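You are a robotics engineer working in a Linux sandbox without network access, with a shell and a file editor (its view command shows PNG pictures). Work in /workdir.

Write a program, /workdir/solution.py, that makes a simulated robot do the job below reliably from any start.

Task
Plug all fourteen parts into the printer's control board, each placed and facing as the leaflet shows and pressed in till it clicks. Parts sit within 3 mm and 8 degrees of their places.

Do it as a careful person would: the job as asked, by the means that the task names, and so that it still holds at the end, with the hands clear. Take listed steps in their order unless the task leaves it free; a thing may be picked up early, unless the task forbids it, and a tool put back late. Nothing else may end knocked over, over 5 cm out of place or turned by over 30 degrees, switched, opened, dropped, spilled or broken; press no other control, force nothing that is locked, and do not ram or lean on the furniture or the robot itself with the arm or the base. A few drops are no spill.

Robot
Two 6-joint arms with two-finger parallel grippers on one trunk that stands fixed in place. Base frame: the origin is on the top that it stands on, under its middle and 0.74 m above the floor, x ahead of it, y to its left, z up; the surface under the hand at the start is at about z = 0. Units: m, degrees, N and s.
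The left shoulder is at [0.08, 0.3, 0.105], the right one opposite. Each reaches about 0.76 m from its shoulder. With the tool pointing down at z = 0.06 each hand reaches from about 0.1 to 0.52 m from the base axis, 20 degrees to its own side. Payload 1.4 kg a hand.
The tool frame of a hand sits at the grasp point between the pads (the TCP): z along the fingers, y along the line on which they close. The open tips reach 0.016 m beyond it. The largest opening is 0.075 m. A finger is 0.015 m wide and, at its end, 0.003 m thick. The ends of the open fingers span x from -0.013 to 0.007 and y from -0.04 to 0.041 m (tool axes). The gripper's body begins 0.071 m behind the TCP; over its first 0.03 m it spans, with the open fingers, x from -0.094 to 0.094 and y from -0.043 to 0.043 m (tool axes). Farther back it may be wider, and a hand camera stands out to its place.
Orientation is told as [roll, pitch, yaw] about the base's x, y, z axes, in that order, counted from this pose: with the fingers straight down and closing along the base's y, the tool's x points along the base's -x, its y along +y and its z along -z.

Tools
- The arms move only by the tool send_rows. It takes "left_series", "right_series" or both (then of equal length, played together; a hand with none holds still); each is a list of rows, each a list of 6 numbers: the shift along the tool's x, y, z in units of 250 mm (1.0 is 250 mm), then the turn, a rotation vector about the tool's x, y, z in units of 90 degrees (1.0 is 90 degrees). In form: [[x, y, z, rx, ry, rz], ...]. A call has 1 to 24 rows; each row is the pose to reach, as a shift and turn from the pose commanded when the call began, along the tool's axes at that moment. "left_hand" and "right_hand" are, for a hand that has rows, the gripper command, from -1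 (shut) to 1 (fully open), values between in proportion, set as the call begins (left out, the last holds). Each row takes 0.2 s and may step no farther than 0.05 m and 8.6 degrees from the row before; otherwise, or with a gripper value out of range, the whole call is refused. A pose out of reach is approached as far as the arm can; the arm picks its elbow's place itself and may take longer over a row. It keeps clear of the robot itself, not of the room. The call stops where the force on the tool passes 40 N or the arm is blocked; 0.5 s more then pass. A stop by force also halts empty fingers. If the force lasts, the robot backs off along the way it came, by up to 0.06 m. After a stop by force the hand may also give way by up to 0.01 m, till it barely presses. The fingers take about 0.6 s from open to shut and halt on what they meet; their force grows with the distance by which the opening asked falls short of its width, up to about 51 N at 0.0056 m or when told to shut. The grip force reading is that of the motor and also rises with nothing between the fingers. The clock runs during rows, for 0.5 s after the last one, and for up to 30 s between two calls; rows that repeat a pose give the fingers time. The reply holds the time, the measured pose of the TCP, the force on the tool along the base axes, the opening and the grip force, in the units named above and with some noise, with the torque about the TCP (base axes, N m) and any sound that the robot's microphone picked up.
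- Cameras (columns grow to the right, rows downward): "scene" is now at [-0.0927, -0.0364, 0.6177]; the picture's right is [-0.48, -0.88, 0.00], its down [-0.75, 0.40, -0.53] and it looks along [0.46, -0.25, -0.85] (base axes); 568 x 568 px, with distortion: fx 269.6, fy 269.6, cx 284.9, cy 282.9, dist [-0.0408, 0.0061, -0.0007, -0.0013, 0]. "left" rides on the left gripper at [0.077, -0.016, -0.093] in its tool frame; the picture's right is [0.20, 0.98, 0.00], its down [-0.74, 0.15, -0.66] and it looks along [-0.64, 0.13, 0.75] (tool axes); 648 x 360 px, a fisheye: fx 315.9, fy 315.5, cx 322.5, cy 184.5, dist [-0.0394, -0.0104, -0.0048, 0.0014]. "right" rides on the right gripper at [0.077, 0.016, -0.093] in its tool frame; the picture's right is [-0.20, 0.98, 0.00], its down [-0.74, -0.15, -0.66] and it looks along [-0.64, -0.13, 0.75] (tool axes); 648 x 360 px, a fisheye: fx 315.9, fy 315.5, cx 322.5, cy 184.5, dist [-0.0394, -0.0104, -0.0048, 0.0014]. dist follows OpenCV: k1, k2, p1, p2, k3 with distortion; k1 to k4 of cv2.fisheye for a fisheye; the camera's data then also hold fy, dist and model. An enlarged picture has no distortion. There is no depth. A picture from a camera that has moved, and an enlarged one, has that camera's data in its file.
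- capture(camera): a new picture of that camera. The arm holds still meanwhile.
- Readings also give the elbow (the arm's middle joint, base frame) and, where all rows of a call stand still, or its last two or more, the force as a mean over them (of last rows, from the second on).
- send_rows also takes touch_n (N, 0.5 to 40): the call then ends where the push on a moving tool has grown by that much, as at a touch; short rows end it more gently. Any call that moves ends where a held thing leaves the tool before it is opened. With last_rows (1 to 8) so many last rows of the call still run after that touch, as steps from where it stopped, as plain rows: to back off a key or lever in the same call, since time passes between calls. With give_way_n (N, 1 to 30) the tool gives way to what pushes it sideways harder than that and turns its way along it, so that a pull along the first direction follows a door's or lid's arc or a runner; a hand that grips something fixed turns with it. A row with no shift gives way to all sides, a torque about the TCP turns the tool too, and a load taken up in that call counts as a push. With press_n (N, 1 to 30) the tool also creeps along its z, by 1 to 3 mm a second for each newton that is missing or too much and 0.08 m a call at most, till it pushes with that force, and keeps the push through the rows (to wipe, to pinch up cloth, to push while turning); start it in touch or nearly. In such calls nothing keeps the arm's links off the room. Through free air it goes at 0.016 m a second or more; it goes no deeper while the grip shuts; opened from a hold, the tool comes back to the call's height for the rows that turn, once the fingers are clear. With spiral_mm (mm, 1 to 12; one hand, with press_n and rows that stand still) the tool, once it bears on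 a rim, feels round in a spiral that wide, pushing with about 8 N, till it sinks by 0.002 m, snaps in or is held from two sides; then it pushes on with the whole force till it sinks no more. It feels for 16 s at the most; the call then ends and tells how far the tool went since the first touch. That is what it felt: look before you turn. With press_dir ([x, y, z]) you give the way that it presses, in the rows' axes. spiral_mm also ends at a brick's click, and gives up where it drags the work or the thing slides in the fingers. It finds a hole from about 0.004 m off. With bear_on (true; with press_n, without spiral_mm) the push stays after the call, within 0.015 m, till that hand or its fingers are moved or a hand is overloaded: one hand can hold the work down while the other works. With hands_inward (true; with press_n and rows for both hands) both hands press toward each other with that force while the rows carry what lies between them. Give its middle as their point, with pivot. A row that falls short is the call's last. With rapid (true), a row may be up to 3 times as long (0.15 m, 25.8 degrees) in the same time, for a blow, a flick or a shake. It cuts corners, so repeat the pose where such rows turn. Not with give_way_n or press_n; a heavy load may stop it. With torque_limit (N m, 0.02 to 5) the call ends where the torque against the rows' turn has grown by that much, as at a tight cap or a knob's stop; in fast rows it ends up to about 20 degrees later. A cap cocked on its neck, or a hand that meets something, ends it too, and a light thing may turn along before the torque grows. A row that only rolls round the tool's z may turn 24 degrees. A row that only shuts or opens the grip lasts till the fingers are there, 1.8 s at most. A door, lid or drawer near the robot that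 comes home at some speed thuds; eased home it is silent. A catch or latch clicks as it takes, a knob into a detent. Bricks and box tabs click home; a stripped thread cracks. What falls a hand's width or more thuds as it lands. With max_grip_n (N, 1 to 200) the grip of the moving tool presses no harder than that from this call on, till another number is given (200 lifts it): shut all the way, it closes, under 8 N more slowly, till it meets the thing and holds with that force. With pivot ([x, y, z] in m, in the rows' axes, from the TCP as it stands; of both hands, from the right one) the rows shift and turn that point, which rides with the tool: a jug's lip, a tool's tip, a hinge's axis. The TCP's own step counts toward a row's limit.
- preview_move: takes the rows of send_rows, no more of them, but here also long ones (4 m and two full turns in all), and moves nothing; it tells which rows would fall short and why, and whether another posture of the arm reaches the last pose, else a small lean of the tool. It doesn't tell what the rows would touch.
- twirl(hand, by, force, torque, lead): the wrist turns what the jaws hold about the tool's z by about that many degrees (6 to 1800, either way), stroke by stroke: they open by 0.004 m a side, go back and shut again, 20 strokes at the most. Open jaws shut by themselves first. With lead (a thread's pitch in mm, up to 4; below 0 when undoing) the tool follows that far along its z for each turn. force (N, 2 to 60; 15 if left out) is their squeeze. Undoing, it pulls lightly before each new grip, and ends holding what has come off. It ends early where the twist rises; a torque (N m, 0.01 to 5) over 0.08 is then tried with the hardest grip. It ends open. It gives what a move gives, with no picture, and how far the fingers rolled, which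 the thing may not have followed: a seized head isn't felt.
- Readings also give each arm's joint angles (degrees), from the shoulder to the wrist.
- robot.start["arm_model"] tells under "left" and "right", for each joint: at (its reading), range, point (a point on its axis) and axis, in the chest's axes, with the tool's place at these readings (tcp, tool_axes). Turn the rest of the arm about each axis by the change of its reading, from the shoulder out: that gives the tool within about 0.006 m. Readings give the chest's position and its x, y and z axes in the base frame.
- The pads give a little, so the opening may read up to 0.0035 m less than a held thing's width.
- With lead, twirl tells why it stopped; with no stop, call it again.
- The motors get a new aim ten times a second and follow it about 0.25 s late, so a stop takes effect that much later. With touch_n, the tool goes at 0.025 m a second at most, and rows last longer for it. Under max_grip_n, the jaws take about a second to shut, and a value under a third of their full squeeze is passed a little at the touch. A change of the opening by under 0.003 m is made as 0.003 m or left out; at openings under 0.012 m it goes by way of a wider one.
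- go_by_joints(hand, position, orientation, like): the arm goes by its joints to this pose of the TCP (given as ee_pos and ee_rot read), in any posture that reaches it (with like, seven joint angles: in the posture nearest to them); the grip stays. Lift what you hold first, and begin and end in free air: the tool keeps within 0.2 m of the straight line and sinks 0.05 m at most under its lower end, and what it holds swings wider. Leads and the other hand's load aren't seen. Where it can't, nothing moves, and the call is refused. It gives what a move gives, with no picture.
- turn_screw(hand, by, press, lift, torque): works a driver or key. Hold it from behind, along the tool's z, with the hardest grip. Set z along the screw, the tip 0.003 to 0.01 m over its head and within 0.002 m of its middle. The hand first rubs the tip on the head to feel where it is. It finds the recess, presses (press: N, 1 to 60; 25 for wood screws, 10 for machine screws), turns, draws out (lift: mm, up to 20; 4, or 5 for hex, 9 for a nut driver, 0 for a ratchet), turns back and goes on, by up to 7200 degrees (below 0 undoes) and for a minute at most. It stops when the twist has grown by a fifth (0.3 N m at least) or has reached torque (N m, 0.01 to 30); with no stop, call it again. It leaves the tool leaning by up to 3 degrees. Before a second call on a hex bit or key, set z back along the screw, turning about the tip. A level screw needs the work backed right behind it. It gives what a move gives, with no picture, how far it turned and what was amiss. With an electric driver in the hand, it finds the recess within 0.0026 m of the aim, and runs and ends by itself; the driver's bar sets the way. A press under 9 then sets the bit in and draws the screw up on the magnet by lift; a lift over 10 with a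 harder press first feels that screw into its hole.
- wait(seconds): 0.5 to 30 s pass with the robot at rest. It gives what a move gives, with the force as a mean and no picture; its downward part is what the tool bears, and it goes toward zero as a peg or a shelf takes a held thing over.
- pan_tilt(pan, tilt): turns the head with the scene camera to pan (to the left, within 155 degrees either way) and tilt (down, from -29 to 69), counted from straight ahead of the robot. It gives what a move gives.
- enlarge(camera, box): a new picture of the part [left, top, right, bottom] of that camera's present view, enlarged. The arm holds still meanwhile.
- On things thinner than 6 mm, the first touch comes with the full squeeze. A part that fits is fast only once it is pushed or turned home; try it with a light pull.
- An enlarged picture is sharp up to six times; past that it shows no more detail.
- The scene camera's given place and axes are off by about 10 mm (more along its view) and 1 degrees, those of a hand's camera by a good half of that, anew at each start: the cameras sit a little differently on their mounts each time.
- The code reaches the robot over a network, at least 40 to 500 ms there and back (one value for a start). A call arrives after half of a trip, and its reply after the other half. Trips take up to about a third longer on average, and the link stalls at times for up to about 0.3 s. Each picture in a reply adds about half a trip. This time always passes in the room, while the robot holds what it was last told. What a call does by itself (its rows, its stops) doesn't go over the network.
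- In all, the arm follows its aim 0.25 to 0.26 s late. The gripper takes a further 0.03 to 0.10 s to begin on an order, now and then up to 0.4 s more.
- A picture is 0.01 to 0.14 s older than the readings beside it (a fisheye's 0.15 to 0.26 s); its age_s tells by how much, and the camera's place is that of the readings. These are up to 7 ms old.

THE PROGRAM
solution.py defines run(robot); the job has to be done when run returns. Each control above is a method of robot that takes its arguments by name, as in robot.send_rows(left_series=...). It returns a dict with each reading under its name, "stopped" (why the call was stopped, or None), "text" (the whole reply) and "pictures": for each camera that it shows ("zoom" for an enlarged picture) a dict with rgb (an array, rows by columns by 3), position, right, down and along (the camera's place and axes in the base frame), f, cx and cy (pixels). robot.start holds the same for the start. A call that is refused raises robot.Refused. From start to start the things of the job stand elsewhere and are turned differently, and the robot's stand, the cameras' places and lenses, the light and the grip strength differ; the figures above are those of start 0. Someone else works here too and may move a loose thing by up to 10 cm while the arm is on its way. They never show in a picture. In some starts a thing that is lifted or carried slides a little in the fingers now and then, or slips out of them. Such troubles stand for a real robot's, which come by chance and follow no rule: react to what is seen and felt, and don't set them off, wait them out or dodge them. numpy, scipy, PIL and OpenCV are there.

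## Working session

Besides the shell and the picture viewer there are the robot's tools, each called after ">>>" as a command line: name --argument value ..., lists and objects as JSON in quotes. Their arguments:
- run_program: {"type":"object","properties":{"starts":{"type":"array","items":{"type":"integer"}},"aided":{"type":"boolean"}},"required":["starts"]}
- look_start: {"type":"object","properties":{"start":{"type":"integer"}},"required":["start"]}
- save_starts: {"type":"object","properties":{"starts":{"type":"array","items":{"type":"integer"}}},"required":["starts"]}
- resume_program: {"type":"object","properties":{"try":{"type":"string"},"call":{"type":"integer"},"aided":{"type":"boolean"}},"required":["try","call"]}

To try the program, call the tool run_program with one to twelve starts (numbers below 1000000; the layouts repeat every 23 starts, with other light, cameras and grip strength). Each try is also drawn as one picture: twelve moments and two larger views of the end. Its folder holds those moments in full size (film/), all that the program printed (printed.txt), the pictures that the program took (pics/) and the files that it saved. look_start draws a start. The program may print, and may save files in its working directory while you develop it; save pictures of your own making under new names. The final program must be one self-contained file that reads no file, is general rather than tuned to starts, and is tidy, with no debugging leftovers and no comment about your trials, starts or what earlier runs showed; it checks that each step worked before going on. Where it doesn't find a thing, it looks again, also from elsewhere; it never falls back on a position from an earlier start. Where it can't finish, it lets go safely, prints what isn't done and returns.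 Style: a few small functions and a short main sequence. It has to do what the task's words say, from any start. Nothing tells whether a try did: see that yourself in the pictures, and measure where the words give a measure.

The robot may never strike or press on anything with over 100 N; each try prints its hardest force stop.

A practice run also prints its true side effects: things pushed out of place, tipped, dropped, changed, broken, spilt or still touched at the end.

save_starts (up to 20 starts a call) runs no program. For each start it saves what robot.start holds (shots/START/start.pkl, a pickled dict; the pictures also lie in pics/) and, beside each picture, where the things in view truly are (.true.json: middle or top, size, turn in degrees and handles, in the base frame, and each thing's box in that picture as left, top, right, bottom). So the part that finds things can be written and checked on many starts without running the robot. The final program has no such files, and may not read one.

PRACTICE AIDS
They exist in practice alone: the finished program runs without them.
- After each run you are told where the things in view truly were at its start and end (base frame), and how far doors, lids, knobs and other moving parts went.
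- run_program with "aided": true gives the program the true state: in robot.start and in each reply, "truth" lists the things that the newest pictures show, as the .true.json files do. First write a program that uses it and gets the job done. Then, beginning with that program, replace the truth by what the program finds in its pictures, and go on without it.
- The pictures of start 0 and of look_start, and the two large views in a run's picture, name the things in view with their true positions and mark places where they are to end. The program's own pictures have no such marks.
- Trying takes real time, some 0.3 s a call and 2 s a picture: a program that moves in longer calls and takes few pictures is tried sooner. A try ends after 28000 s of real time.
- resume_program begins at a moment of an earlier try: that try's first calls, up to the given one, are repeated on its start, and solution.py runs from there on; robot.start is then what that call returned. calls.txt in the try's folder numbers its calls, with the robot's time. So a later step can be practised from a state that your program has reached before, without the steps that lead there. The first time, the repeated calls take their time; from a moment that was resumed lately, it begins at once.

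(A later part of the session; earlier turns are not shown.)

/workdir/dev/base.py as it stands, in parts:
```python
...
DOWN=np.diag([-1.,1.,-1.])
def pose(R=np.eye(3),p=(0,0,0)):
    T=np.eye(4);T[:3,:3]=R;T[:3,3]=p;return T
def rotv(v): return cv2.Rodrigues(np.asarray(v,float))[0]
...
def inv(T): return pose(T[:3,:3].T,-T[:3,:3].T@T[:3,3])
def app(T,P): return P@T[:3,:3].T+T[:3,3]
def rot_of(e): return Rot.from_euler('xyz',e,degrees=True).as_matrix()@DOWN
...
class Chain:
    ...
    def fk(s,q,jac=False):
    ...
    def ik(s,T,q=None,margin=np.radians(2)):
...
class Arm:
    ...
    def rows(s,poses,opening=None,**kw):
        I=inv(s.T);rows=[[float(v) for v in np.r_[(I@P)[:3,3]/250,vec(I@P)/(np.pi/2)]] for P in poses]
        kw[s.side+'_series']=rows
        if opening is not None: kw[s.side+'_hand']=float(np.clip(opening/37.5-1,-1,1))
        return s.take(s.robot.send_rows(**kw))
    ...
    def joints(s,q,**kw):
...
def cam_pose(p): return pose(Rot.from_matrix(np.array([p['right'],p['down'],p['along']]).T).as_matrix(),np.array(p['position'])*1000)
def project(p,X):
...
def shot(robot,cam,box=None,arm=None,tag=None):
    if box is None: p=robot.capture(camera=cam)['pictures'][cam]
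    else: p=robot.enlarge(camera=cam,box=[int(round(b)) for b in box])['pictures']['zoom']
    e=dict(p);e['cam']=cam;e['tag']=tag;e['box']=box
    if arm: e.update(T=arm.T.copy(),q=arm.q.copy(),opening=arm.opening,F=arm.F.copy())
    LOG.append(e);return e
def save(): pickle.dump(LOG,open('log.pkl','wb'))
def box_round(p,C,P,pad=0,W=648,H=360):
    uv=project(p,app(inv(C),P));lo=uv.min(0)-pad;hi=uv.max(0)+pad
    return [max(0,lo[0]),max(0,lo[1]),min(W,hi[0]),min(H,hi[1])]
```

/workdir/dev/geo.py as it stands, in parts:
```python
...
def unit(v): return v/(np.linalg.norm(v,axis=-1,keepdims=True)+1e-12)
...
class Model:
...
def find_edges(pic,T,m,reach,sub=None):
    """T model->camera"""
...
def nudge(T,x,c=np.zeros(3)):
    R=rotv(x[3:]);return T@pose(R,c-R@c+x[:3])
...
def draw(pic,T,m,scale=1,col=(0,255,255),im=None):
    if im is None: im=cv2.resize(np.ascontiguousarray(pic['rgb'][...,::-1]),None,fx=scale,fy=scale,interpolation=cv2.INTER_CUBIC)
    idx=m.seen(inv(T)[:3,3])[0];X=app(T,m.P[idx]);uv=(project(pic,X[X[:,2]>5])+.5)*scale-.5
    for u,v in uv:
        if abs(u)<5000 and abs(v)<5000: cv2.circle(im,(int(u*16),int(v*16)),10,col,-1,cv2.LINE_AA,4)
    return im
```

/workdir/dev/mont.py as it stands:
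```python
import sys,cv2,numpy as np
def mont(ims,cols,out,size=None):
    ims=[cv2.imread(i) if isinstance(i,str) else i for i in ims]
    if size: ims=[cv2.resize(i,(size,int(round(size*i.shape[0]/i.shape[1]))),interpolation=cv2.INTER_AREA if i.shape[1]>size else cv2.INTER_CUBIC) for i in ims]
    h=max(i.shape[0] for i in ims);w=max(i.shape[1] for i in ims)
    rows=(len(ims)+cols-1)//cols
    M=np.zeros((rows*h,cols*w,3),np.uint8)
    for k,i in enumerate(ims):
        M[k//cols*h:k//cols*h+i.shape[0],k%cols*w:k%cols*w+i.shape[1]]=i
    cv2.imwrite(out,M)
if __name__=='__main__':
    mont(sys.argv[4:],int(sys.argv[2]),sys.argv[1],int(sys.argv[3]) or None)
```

```bash
cd /workdir; cat > dev/e2.py <<'EOF'
HAND=np.array([[x,y,z] for y in(-45,45) for x,z in((0,16),(-45,-75),(45,-75))]+[[100,16,-85],[100,16,-110],[77,16,-80]],float)
def free(T):
    P=app(T,HAND);return P[:,2].min()>50 and P[:,0].max()<480 and np.linalg.norm(P[:,:2]-[60,-300],axis=1).min()>105
def run(robot):
    a=Arm(robot,'right');rng=np.random.default_rng(1)
    wide=robot.start['pictures']['right'];X=inv(a.T)@cam_pose(wide)
    home=a.ch.ik(pose(DOWN,[330,-300,120]))
    def goto(q):
        if not all(free(a.ch.fk(a.q+(q-a.q)*k/10)) for k in range(2,11)): a.joints(home)
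        a.joints(q);a.rows([a.T]*2)
    goto(a.ch.ik(pose(rot_of([0,0,70]),[140,-20,75])))
    for o in (75,60,45,30,15,0):
        a.rows([a.T]*5,opening=o);print(o,a.opening)
        p=shot(robot,'right',None,a,('finger',o))
        shot(robot,'right',[200,110,460,360],a,('finger',o))
        for s in ((-1,1) if o>20 else (0,)):
            shot(robot,'right',box_round(p,X,np.array([[-3,s*o/2,z] for z in(-10,22)]),15),a,('tip',o,s))
    a.rows([a.T]*4,opening=75)
    tg=dict(driver=(234,-209,16,20),driver2=(426,-382,16,20),relay=(376,-247,16,23),fuse=(376,-205,11,17),term=(137,-86,7,20),card=(268,-520,27,24),stick=(213,-520,31,27),fan=(268,-605,20,33),
        holder=(276,-115,11,24),sdriver=(300,-334,22,20),srelay=(300,-431,22,24),sfuse=(255,-344,22,18),sterm=(211,-324,22,20),scard=(211,-372,22,21),susb=(211,-424,22,17),sfan=(255,-406,28,36))
    for name,(x,y,z,rad) in tg.items():
        c=np.array([x,y,z],float);cand=[]
        for i in range(500):
            R=rot_of([0,0,rng.uniform(-180,180)])@rotv([0,np.radians(rng.uniform(-40,30)),0])@rotv([np.radians(rng.uniform(-20,20)),0,0])
            ray=(R@X[:3,:3])@np.array([0,rng.uniform(-.3,-.1),1]);ray/=np.linalg.norm(ray)
            for d in (140,160,180,200):
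                T=pose(R,c-ray*d-R@X[:3,3])
                if free(T): break
            else: continue
            q=a.ch.ik(T)
            if q is not None: cand.append((ray,q))
            if len(cand)>50: break
        ch=[min(cand,key=lambda k:k[0][2])]
        for i in range(4 if name[0]=='s' and name!='stick' or name=='holder' else 6): ch.append(max(cand,key=lambda k:min(np.linalg.norm(k[0]-o[0]) for o in ch)))
        ch.sort(key=lambda k:k[1][5])
        for ray,q in ch:
            goto(q);p=shot(robot,'right',None,a,name)
            C=cam_pose(p)@pose(p=[0,0,0]);Tt=a.T@pose(rotv(np.radians([-.4,.2,-2.3])),[2,1,5.5]);C=Tt@X
            pts=c+rad*np.array([C[:3,0],-C[:3,0],C[:3,1],-C[:3,1]])
            shot(robot,'right',box_round(p,C,pts,3),a,name)
        print(name,len(cand))
    save()
EOF
cat dev/base.py dev/e2.py > solution.py
```

```text
(no output)
```

>>> run_program --starts '[0]'

```text
start 0: the program ran to its end; ended at 722 s after 484 calls; force stops 0; side effects: none; picture: runs/008_start0/film.png
truly, at the start (base frame, m): stepper driver middle [0.365, -0.029, 0.016], turned 32.0 degrees; stepper driver middle [0.27, -0.057, 0.019], turned 84.0 degrees; stepper driver middle [0.26, -0.17, 0.021], turned 180.0 degrees; stepper driver middle [0.234, -0.209, 0.016], turned -167.0 degrees; stepper driver middle [0.426, -0.382, 0.016], turned -50.0 degrees; red blade fuse middle [0.376, -0.205, 0.011], turned 104.0 degrees; blue blade fuse middle [0.182, -0.032, 0.011], turned 150.0 degrees; yellow blade fuse middle [0.355, -0.469, 0.011], turned 95.0 degrees; terminal block middle [0.134, -0.134, 0.007], turned 107.0 degrees; terminal block middle [0.137, -0.086, 0.007], turned -145.0 degrees; heater relay middle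 [0.376, -0.247, 0.016], turned -113.0 degrees; wireless card middle [0.268, -0.52, 0.027], turned -90.0 degrees; firmware stick middle [0.213, -0.52, 0.031], turned -90.0 degrees; board fan middle [0.268, -0.605, 0.02], turned -90.0 degrees; drop off tray middle [0.458, 0.27, 0.03], turned -90.0 degrees; electronics board middle [0.298, -0.35, 0.01], turned -90.0 degrees
truly, at the end (base frame, m): stepper driver middle [0.365, -0.029, 0.016], turned 32.0 degrees; stepper driver middle [0.27, -0.056, 0.019], turned 84.0 degrees; stepper driver middle [0.26, -0.17, 0.021], turned 180.0 degrees; stepper driver middle [0.234, -0.209, 0.016], turned -167.0 degrees; stepper driver middle [0.426, -0.382, 0.016], turned -50.0 degrees; red blade fuse middle [0.376, -0.205, 0.011], turned 104.0 degrees; blue blade fuse middle [0.182, -0.032, 0.011], turned 150.0 degrees; yellow blade fuse middle [0.355, -0.469, 0.011], turned 95.0 degrees; terminal block middle [0.134, -0.134, 0.007], turned 107.0 degrees; terminal block middle [0.137, -0.086, 0.007], turned -145.0 degrees; heater relay middle [0.376, -0.247, 0.016], turned -112.0 degrees; wireless card middle [0.268, -0.52, 0.027], turned -90.0 degrees; firmware stick middle [0.21, -0.52, 0.031], turned -90.0 degrees; board fan middle [0.268, -0.605, 0.02], turned -90.0 degrees; control board case middle [0.258, -0.35, 0.023], turned -90.0 degrees; electronics board middle [0.298, -0.35, 0.01], turned -90.0 degrees
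75 75.0
60 60.0
45 45.0
30 30.0
15 15.0
0 0.0
driver 51
driver2 51
relay 51
fuse 51
term 51
card 51
stick 51
fan 51
holder 51
sdriver 51
srelay 51
sfuse 51
sterm 51
scard 51
susb 51
sfan 51
```

```bash
cd /workdir/dev; cat > show.py <<'EOF'
from base import *
from mont import mont
import sys
L=pickle.load(open('../runs/008_start0/log.pkl','rb'))
def sel(n): return [e['rgb'][...,::-1] for e in L if e['tag']==n and e['box'] is not None]
mont(sel('driver')[:5]+sel('driver2')[:3]+sel('relay')[:4],4,'/tmp/a.png',390)
mont(sel('fuse')[:4]+sel('term')[:4]+sel('fan')[:4],4,'/tmp/b.png',390)
EOF
python3 show.py
```

```text
(no output)
```

View /tmp/a.png

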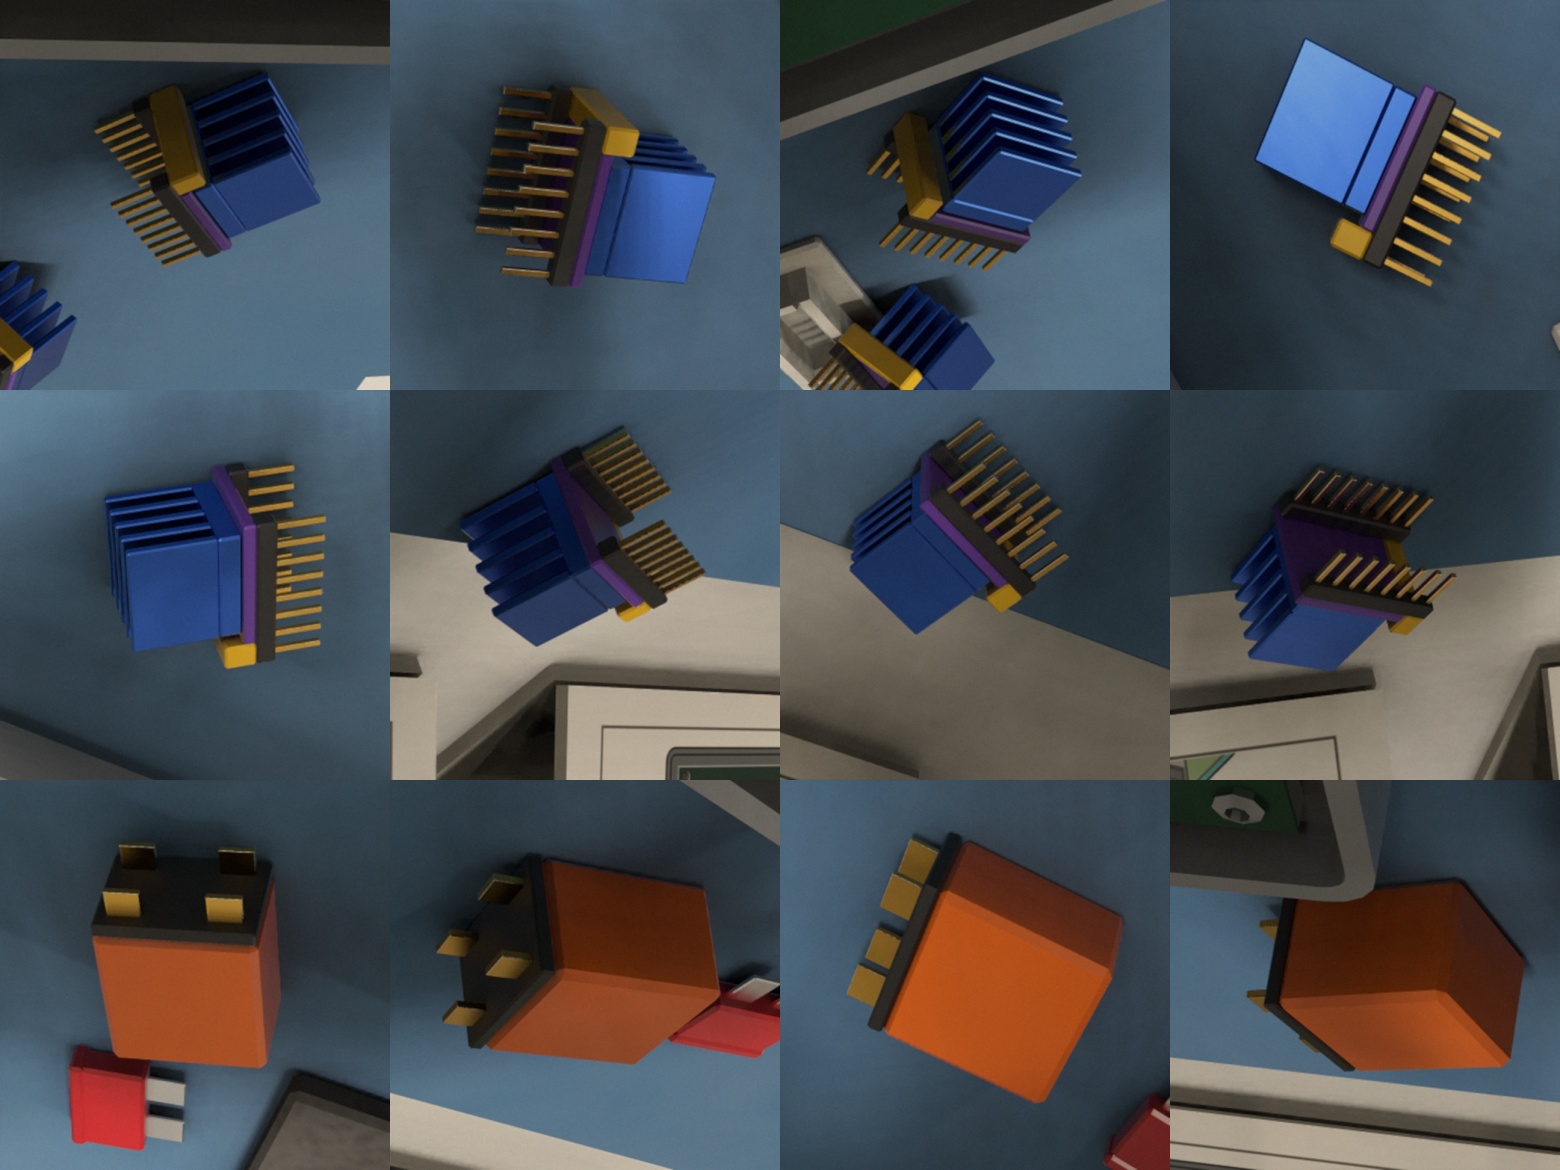

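View /tmp/b.png

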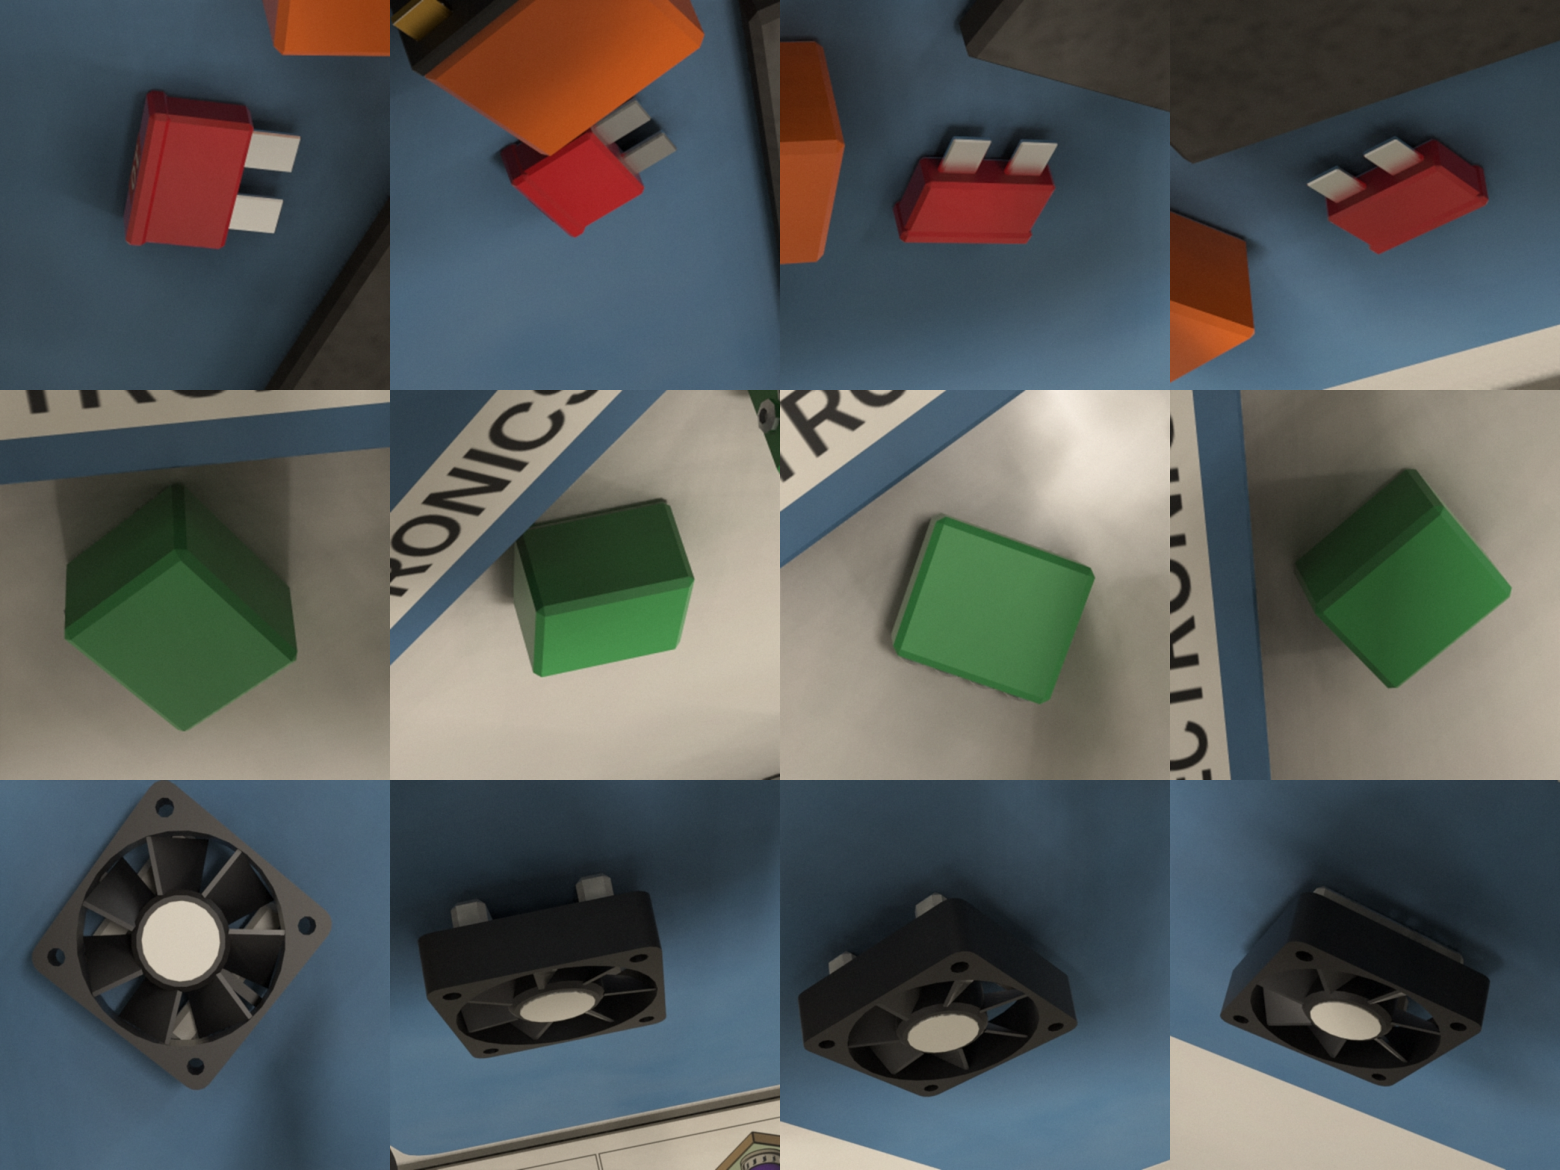

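```bash
cd /workdir/dev; cat > show.py <<'EOF'
from base import *
from mont import mont
import sys
L=pickle.load(open('../runs/008_start0/log.pkl','rb'))
def sel(n): return [e['rgb'][...,::-1] for e in L if e['tag']==n and e['box'] is not None]
mont(sel('card')[:4]+sel('stick')[:4]+sel('term')[4:7]+sel('holder')[:1],4,'/tmp/a.png',360)
mont(sel('sdriver')[:2]+sel('sfuse')[:2]+sel('sterm')[:1]+sel('scard')[:1]+sel('susb')[:3]+sel('sfan')[:3],4,'/tmp/b.png',360)
EOF
python3 show.py
```

```text
(no output)
```

View /tmp/a.png

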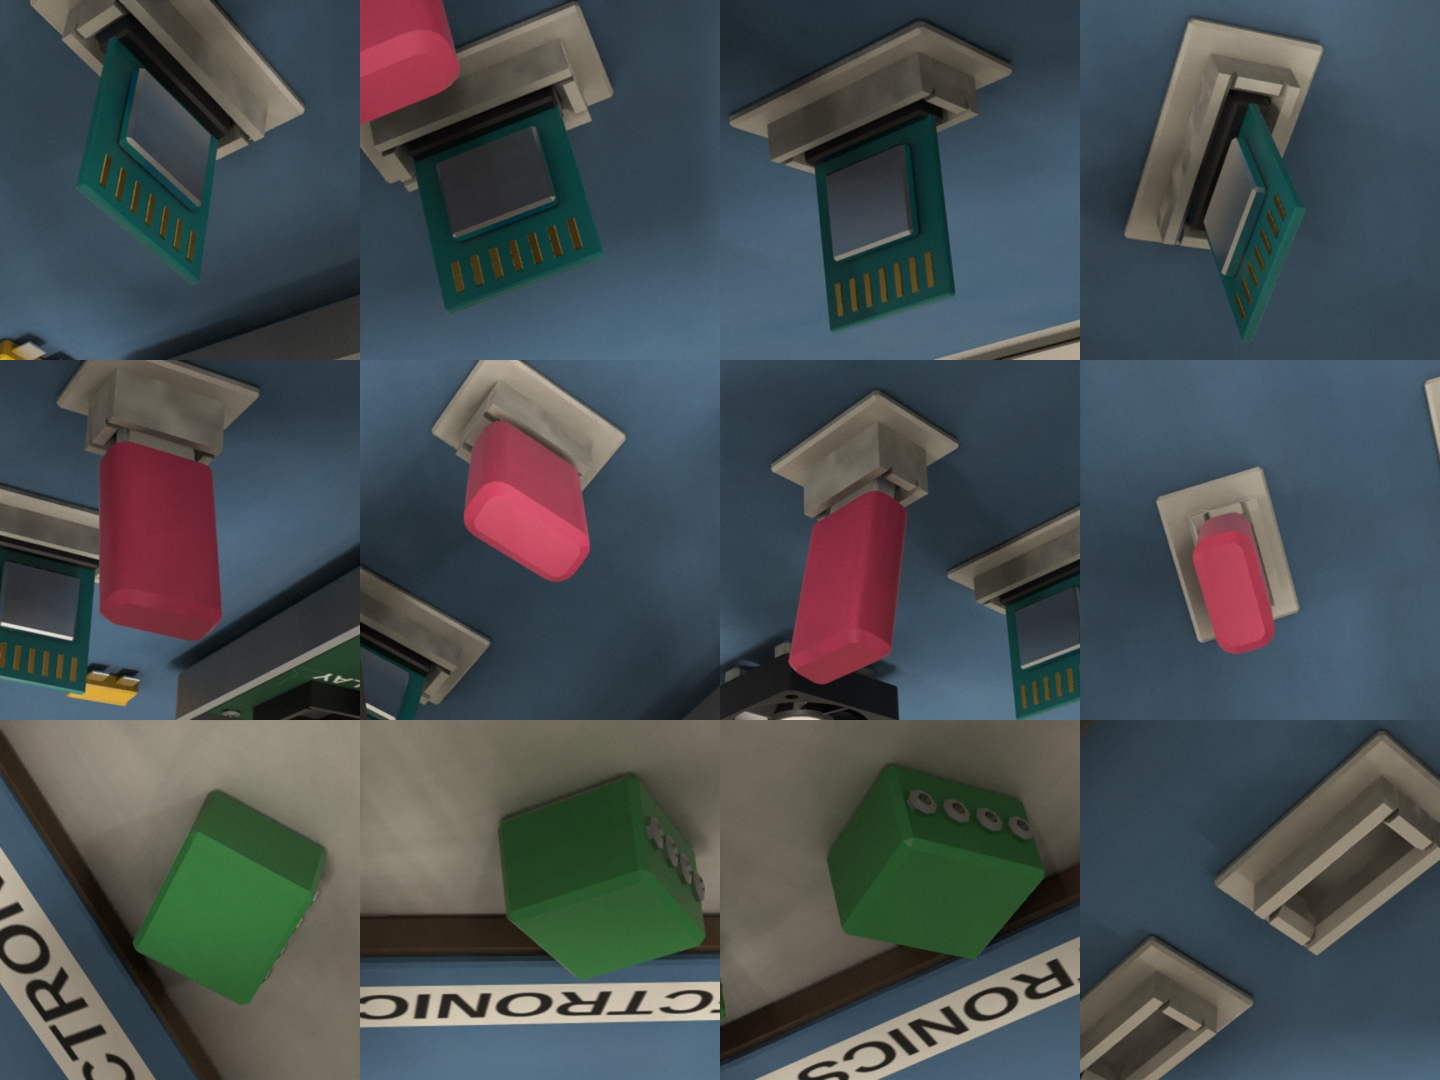

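View /tmp/b.png

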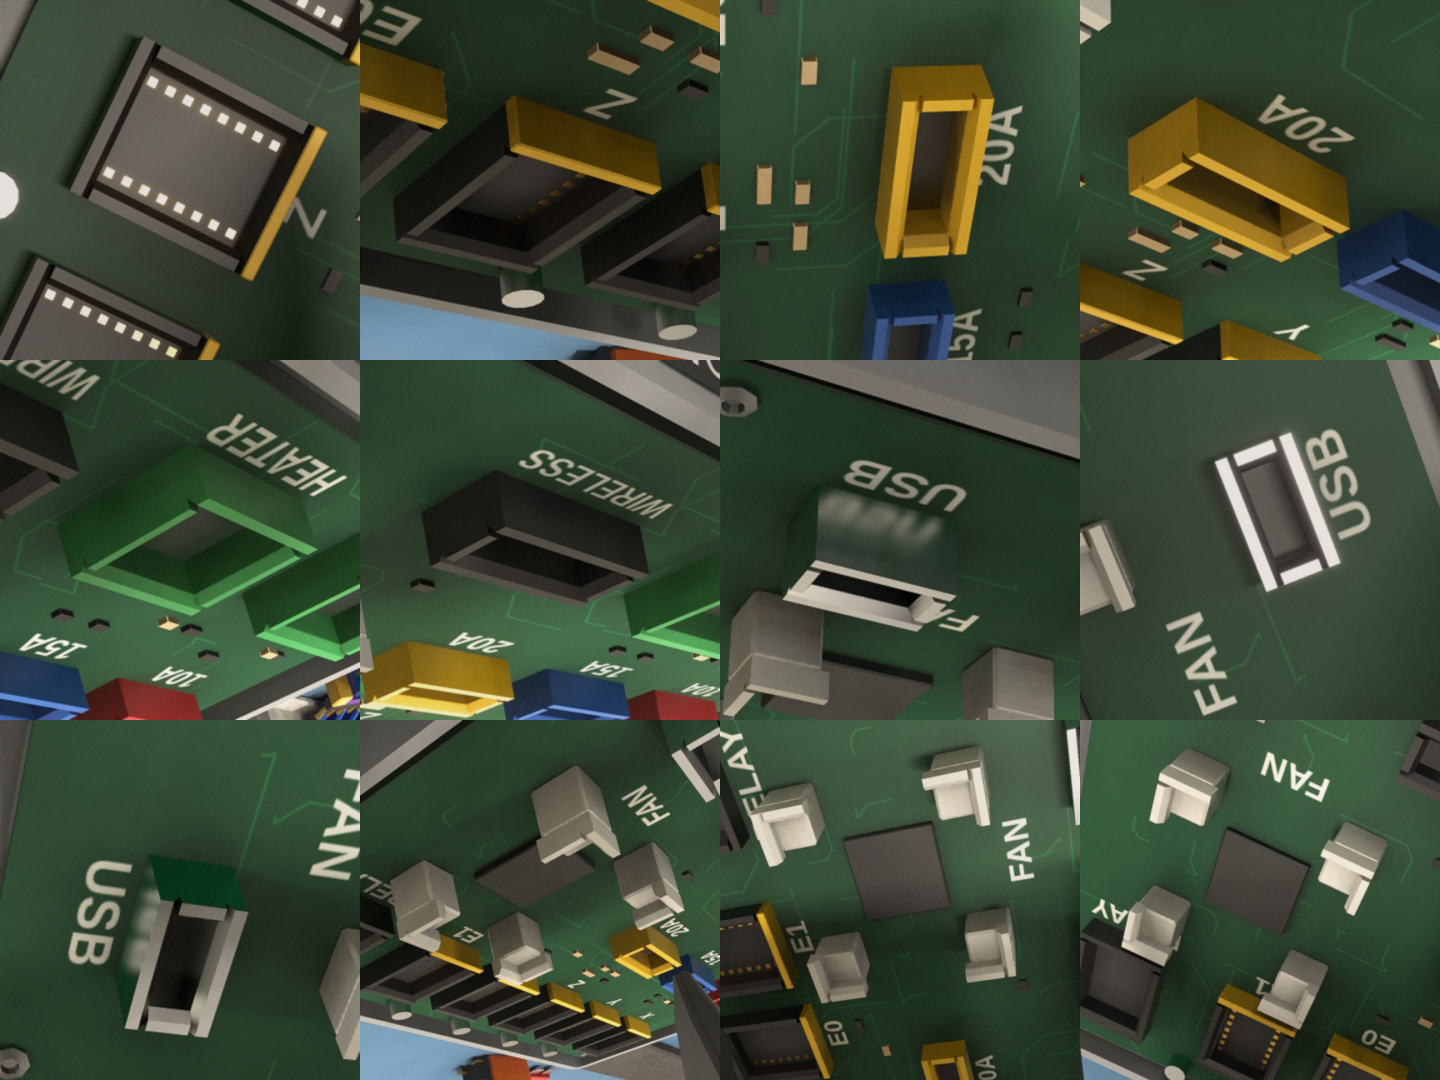

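```bash
cd /workdir/dev; cat > show.py <<'EOF'
from base import *
from mont import mont
import sys
L=pickle.load(open('../runs/008_start0/log.pkl','rb'))
def sel(n): return [(255*np.clip(e['rgb'][...,::-1]/200,0,1)**.7).astype(np.uint8) for e in L if e['tag']==n and e['box'] is not None]
mont(sel(('finger',45))+sel(('finger',15))+sel(('finger',0))+sel(('tip',45,-1))+sel(('tip',45,1))+sel(('tip',15,0)),3,'/tmp/a.png',500)
EOF
python3 show.py
```

```text
(no output)
```

View /tmp/a.png

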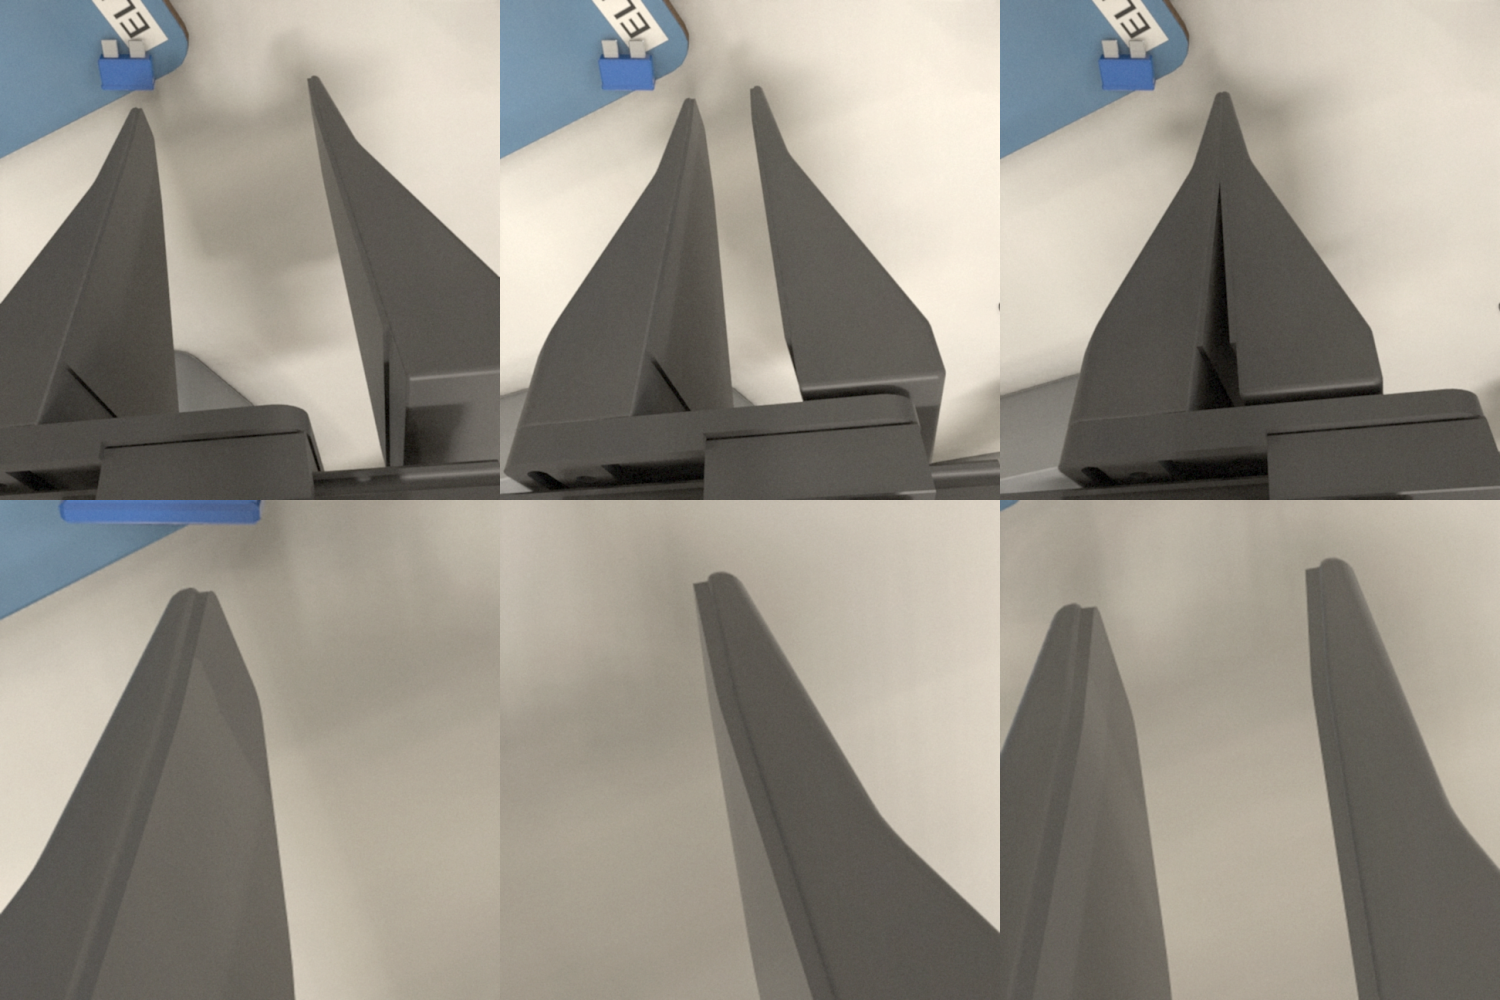

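```bash
cd /workdir/dev; cat >> geo.py <<'EOF'
def bundle2(views,par,free,reaches,step=1.,sig=0.5,prior=0.02,verbose=True,finder=None,hide=lambda k:False):
    """views: (pic, make(par)->solids, Tf(par)->model to camera)"""
    par=dict(par);p0=dict(par);finder=finder or find_edges
    for reach in reaches:
        n=len(free);A=np.zeros((n,n));b=np.zeros(n);rs=[];cache={}
        for p,make,Tf in views:
            if make not in cache:
                m=Model(make(par),step)
                cache[make]=m,[np.vstack([v for c,v in make({**par,k:par[k]+1e-3})]) for k in free]
            m,Vs=cache[make];T=Tf(par)
            idx,uv,nn,w,ca,cb=finder(p,T,m,reach)
            if len(idx)<5: continue
            X=app(T,m.P[idx]);f=lambda X:(project(p,X)*nn).sum(1)
            f0=f(X);r=(uv*nn).sum(1)-f0
            G=np.stack([(f(X+e*1e-3)-f0)/1e-3 for e in np.eye(3)],1);V0=app(T,m.V)
            J=np.zeros((len(r),n))
            for c,k in enumerate(free):
                d=(app(Tf({**par,k:par[k]+1e-3}),Vs[c])-V0)/1e-3
                if d.any(): J[:,c]=(G*(d[m.i[idx]]*(1-m.t[idx])+d[m.j[idx]]*m.t[idx])).sum(1)
            w=w/(1+(r/max(sig,reach/4))**2)*p.get('w',1);A+=J.T@(J*w[:,None]);b+=J.T@(w*r);rs.append(r)
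        pr=np.array([prior(k) if callable(prior) else prior for k in free])
        A+=np.diag(pr);b+=pr*np.array([p0[k]-par[k] for k in free])
        x=np.linalg.solve(A+np.eye(n)*reach*.1,b)*1.2
        for k,d in zip(free,x): par[k]+=d
    if verbose:
        sd=np.sqrt(np.diag(np.linalg.inv(A)))
        print('median |r|',np.median(abs(np.concatenate(rs))).round(3),' '.join(f'{k}={par[k]:.2f}'+('?' if s>0.3 else '') for k,s in zip(free,sd) if not hide(k)))
    return par
def six(par,name,c=np.zeros(3)):
    x=np.array([par[f'{name}{i}'] for i in range(6)]);return nudge(np.eye(4),np.r_[x[:3],np.radians(x[3:])],c)
def add6(par,name):
    for i in range(6): par[f'{name}{i}']=0.
    return [f'{name}{i}' for i in range(6)]
EOF
cat > fing0.py <<'EOF'
from geo import *
import json
np.set_printoptions(precision=1,suppress=True,linewidth=170)
L=[e for e in pickle.load(open('../runs/008_start0/log.pkl','rb')) if isinstance(e['tag'],tuple)]
X0=inv(L[0]['T'])@cam_pose(L[0])
def ray(p,uv): return unit(np.array([(uv[0]-p['cx'])/p['f'],(uv[1]-p['cy'])/p['f'],1]))
Z={e['tag'][1]:e for e in L if e['tag'][0]=='finger' and e['box'] is not None}
def tri(obs,s):
    A=np.zeros((3,3));b=np.zeros(3)
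    for o,uv in obs.items():
        d=X0[:3,:3]@ray(Z[o],np.array(uv)*648/500);c=X0[:3,3]-[0,s*o/2,0];M=np.eye(3)-np.outer(d,d);A+=M;b+=M@c
    return np.linalg.solve(A,b)
print('tip+',tri({45:(314,76),15:(256,86),0:(226,92)},1),'tip-',tri({45:(136,108),15:(190,99),0:(219,93)},-1))
print('kink+',tri({45:(356,143),15:(290,155),0:(250,161)},1),'kink-',tri({45:(95,184),15:(158,176),0:(195,166)},-1))
print('k2+',tri({15:(429,322),0:(371,328)},1),'k2-',tri({15:(55,327),0:(95,326)},-1))
print('k3+',tri({15:(445,371),0:(383,378)},1),'k3-',tri({15:(40,355),0:(86,351)},-1))
# side view
p=json.load(open('../runs/006_start0/pics/019_zoom.json'));C=cam_pose(p);T=pose(rot_of([59,-1.3,30.3]),[251.6,-30.5,123.6]);E=inv(T)@C
def on(uv,y):
    uv=np.array([uv[0]*470/720+60,(uv[1]-536)*470/720+120]);d=E[:3,:3]@ray(p,uv);return E[:3,3]+d*(y-E[1,3])/d[1]
for n,uv,y in [('tip a',(222,995),2),('tip b',(200,975),2),('far1',(198,850),3),('far2',(186,750),3),('far3',(170,700),10),('far4',(148,648),20),('base near',(412,818),3),('plate far',(168,600),30),('plate near',(440,795),-30),('cube',(600,905),16),('cube',(683,910),16),('cube',(690,870),16),('cube',(592,825),16),('cube',(665,815),16)]: print(n,on(uv,y))
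EOF
python3 fing0.py
```

```text
tip+ [ 6.4  0.1 10.6] tip- [ 5.8 -2.1 10.9]
kink+ [  5.5   5.8 -15.5] kink- [  8.1  -6.2 -18.3]
k2+ [ 13.   22.1 -59.7] k2- [  4.1 -22.9 -49.6]
k3+ [ 12.4  22.3 -65.9] k3- [ 10.9 -19.8 -57.8]
tip a [17.6  2.   6.6]
tip b [6.8 2.  7.5]
far1 [-24.2   3.  -21.1]
far2 [-53.7   3.  -42.1]
far3 [-67.5  10.  -51.3]
far4 [-81.8  20.  -59.9]
base near [ 26.7   3.  -78.3]
plate far [-81.7  30.  -77.3]
plate near [ 14.1 -30.  -88.5]
cube [ 96.7  16.  -98.5]
cube [ 116.3   16.  -113.6]
cube [ 109.9   16.  -123.8]
cube [  78.2   16.  -114.7]
cube [  93.1   16.  -131.2]
```

```bash
cd /workdir/dev; cat > fing1.py <<'EOF'
from geo import *
from mont import mont
import json,functools
np.set_printoptions(precision=2,suppress=True,linewidth=170)
L=[e for e in pickle.load(open('../runs/008_start0/log.pkl','rb')) if isinstance(e['tag'],tuple) and e['box'] is not None]
X0=inv(L[0]['T'])@cam_pose(L[0])
def finger(p,s,o):
    lv=[(p['z0'],p['a0'],p['b0'],0,0,p['t0'],p['t0']),(p['z1'],p['a1'],p['b1'],p['ia1'],p['ib1'],p['t1'],p['u1']),(p['z2'],p['a2'],p['b2'],p['ia2'],p['ib2'],p['t2'],p['u2']),(p['z3'],p['a3'],p['b3'],p['ia3'],p['ib3'],p['t3'],p['u3']),(p['z4'],p['a4'],p['b4'],p['ia4'],p['ib4'],p['t4'],p['u4'])]
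    R=[np.array([(a,s*(o/2+ia),z),(a,s*(o/2+t),z),(b,s*(o/2+u),z),(b,s*(o/2+ib),z)]) for z,a,b,ia,ib,t,u in lv]
    return [('finger',np.vstack(R[k:k+2])) for k in range(4)]
@functools.cache
def mk(o): return lambda p:finger(p,1,o)+finger(p,-1,o)
par=dict(z0=11,a0=6,b0=-2,t0=2,z1=-3,a1=7,b1=-12,ia1=0,ib1=0,t1=4.5,u1=4.5,z2=-16,a2=8,b2=-24,ia2=.3,ib2=.3,t2=6.5,u2=6.5,z3=-40,a3=9,b3=-50,ia3=1.5,ib3=1.5,t3=16,u3=16,z4=-55,a4=10,b4=-80,ia4=2.5,ib4=2.5,t4=22,u4=22)
fr=[k for k in par if k not in('z0','a0','z3','a4')]+add6(par,'m')
def sil(p,T,m,reach):
    r=find_edges(p,T,m,reach);ok=(r[4]=='air')|(r[5]=='air');ok&=r[3]>.6
    return [a[ok] for a in r]
V=[(e,mk(e['opening']),lambda p:inv(six(p,'m')@X0)) for e in L]
for e in L: e['w']=1
par=bundle2([v for v in V if v[0]['tag'][0]=='finger'],par,fr,[30,30,20,20,12,12,8,8,5,5,3,3],finder=sil,prior=.3)
par=bundle2(V,par,fr,[12,12,8,8,5,5,3,3,3,3],finder=sil,prior=.3)
pickle.dump((par,X0),open('finger.pkl','wb'))
mont([draw(V[i][0],V[i][2](par),Model(V[i][1](par),1),1,(0,0,255)) for i in (0,6,12,7,8,13)],3,'/tmp/a.png',480)
EOF
time python3 fing1.py
```

```text
median |r| 0.175 b0=-4.81 t0=2.86 z1=-0.61 a1=6.28 b1=-15.38 ia1=-0.08 ib1=0.05 t1=4.89 u1=4.90? z2=-16.46 a2=6.76 b2=-29.13 ia2=0.66 ib2=0.91 t2=7.50 u2=6.46? a3=8.60 b3=-49.54? ia3=2.08 ib3=2.33 t3=15.96 u3=15.73? z4=-59.84 b4=-72.33? ia4=3.16 ib4=3.87 t4=23.55 u4=30.79 m0=2.47 m1=1.62 m2=-3.53 m3=-0.75 m4=-0.90 m5=0.04
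median |r| 0.197 b0=-4.91 t0=2.81 z1=-0.62 a1=6.03 b1=-15.15 ia1=-0.12 ib1=-0.03 t1=5.03 u1=7.48? z2=-16.17 a2=6.53 b2=-28.31 ia2=0.75 ib2=0.77 t2=7.70 u2=6.46? a3=7.14 b3=-49.35 ia3=2.23 ib3=2.32 t3=17.55 u3=15.73? z4=-60.26 b4=-70.68? ia4=3.67 ib4=4.00 t4=24.01 u4=30.54 m0=2.28 m1=1.60 m2=-3.21 m3=-0.37 m4=-1.43 m5=0.18
real	0m2.897s
user	0m5.284s
sys	0m0.146s
```

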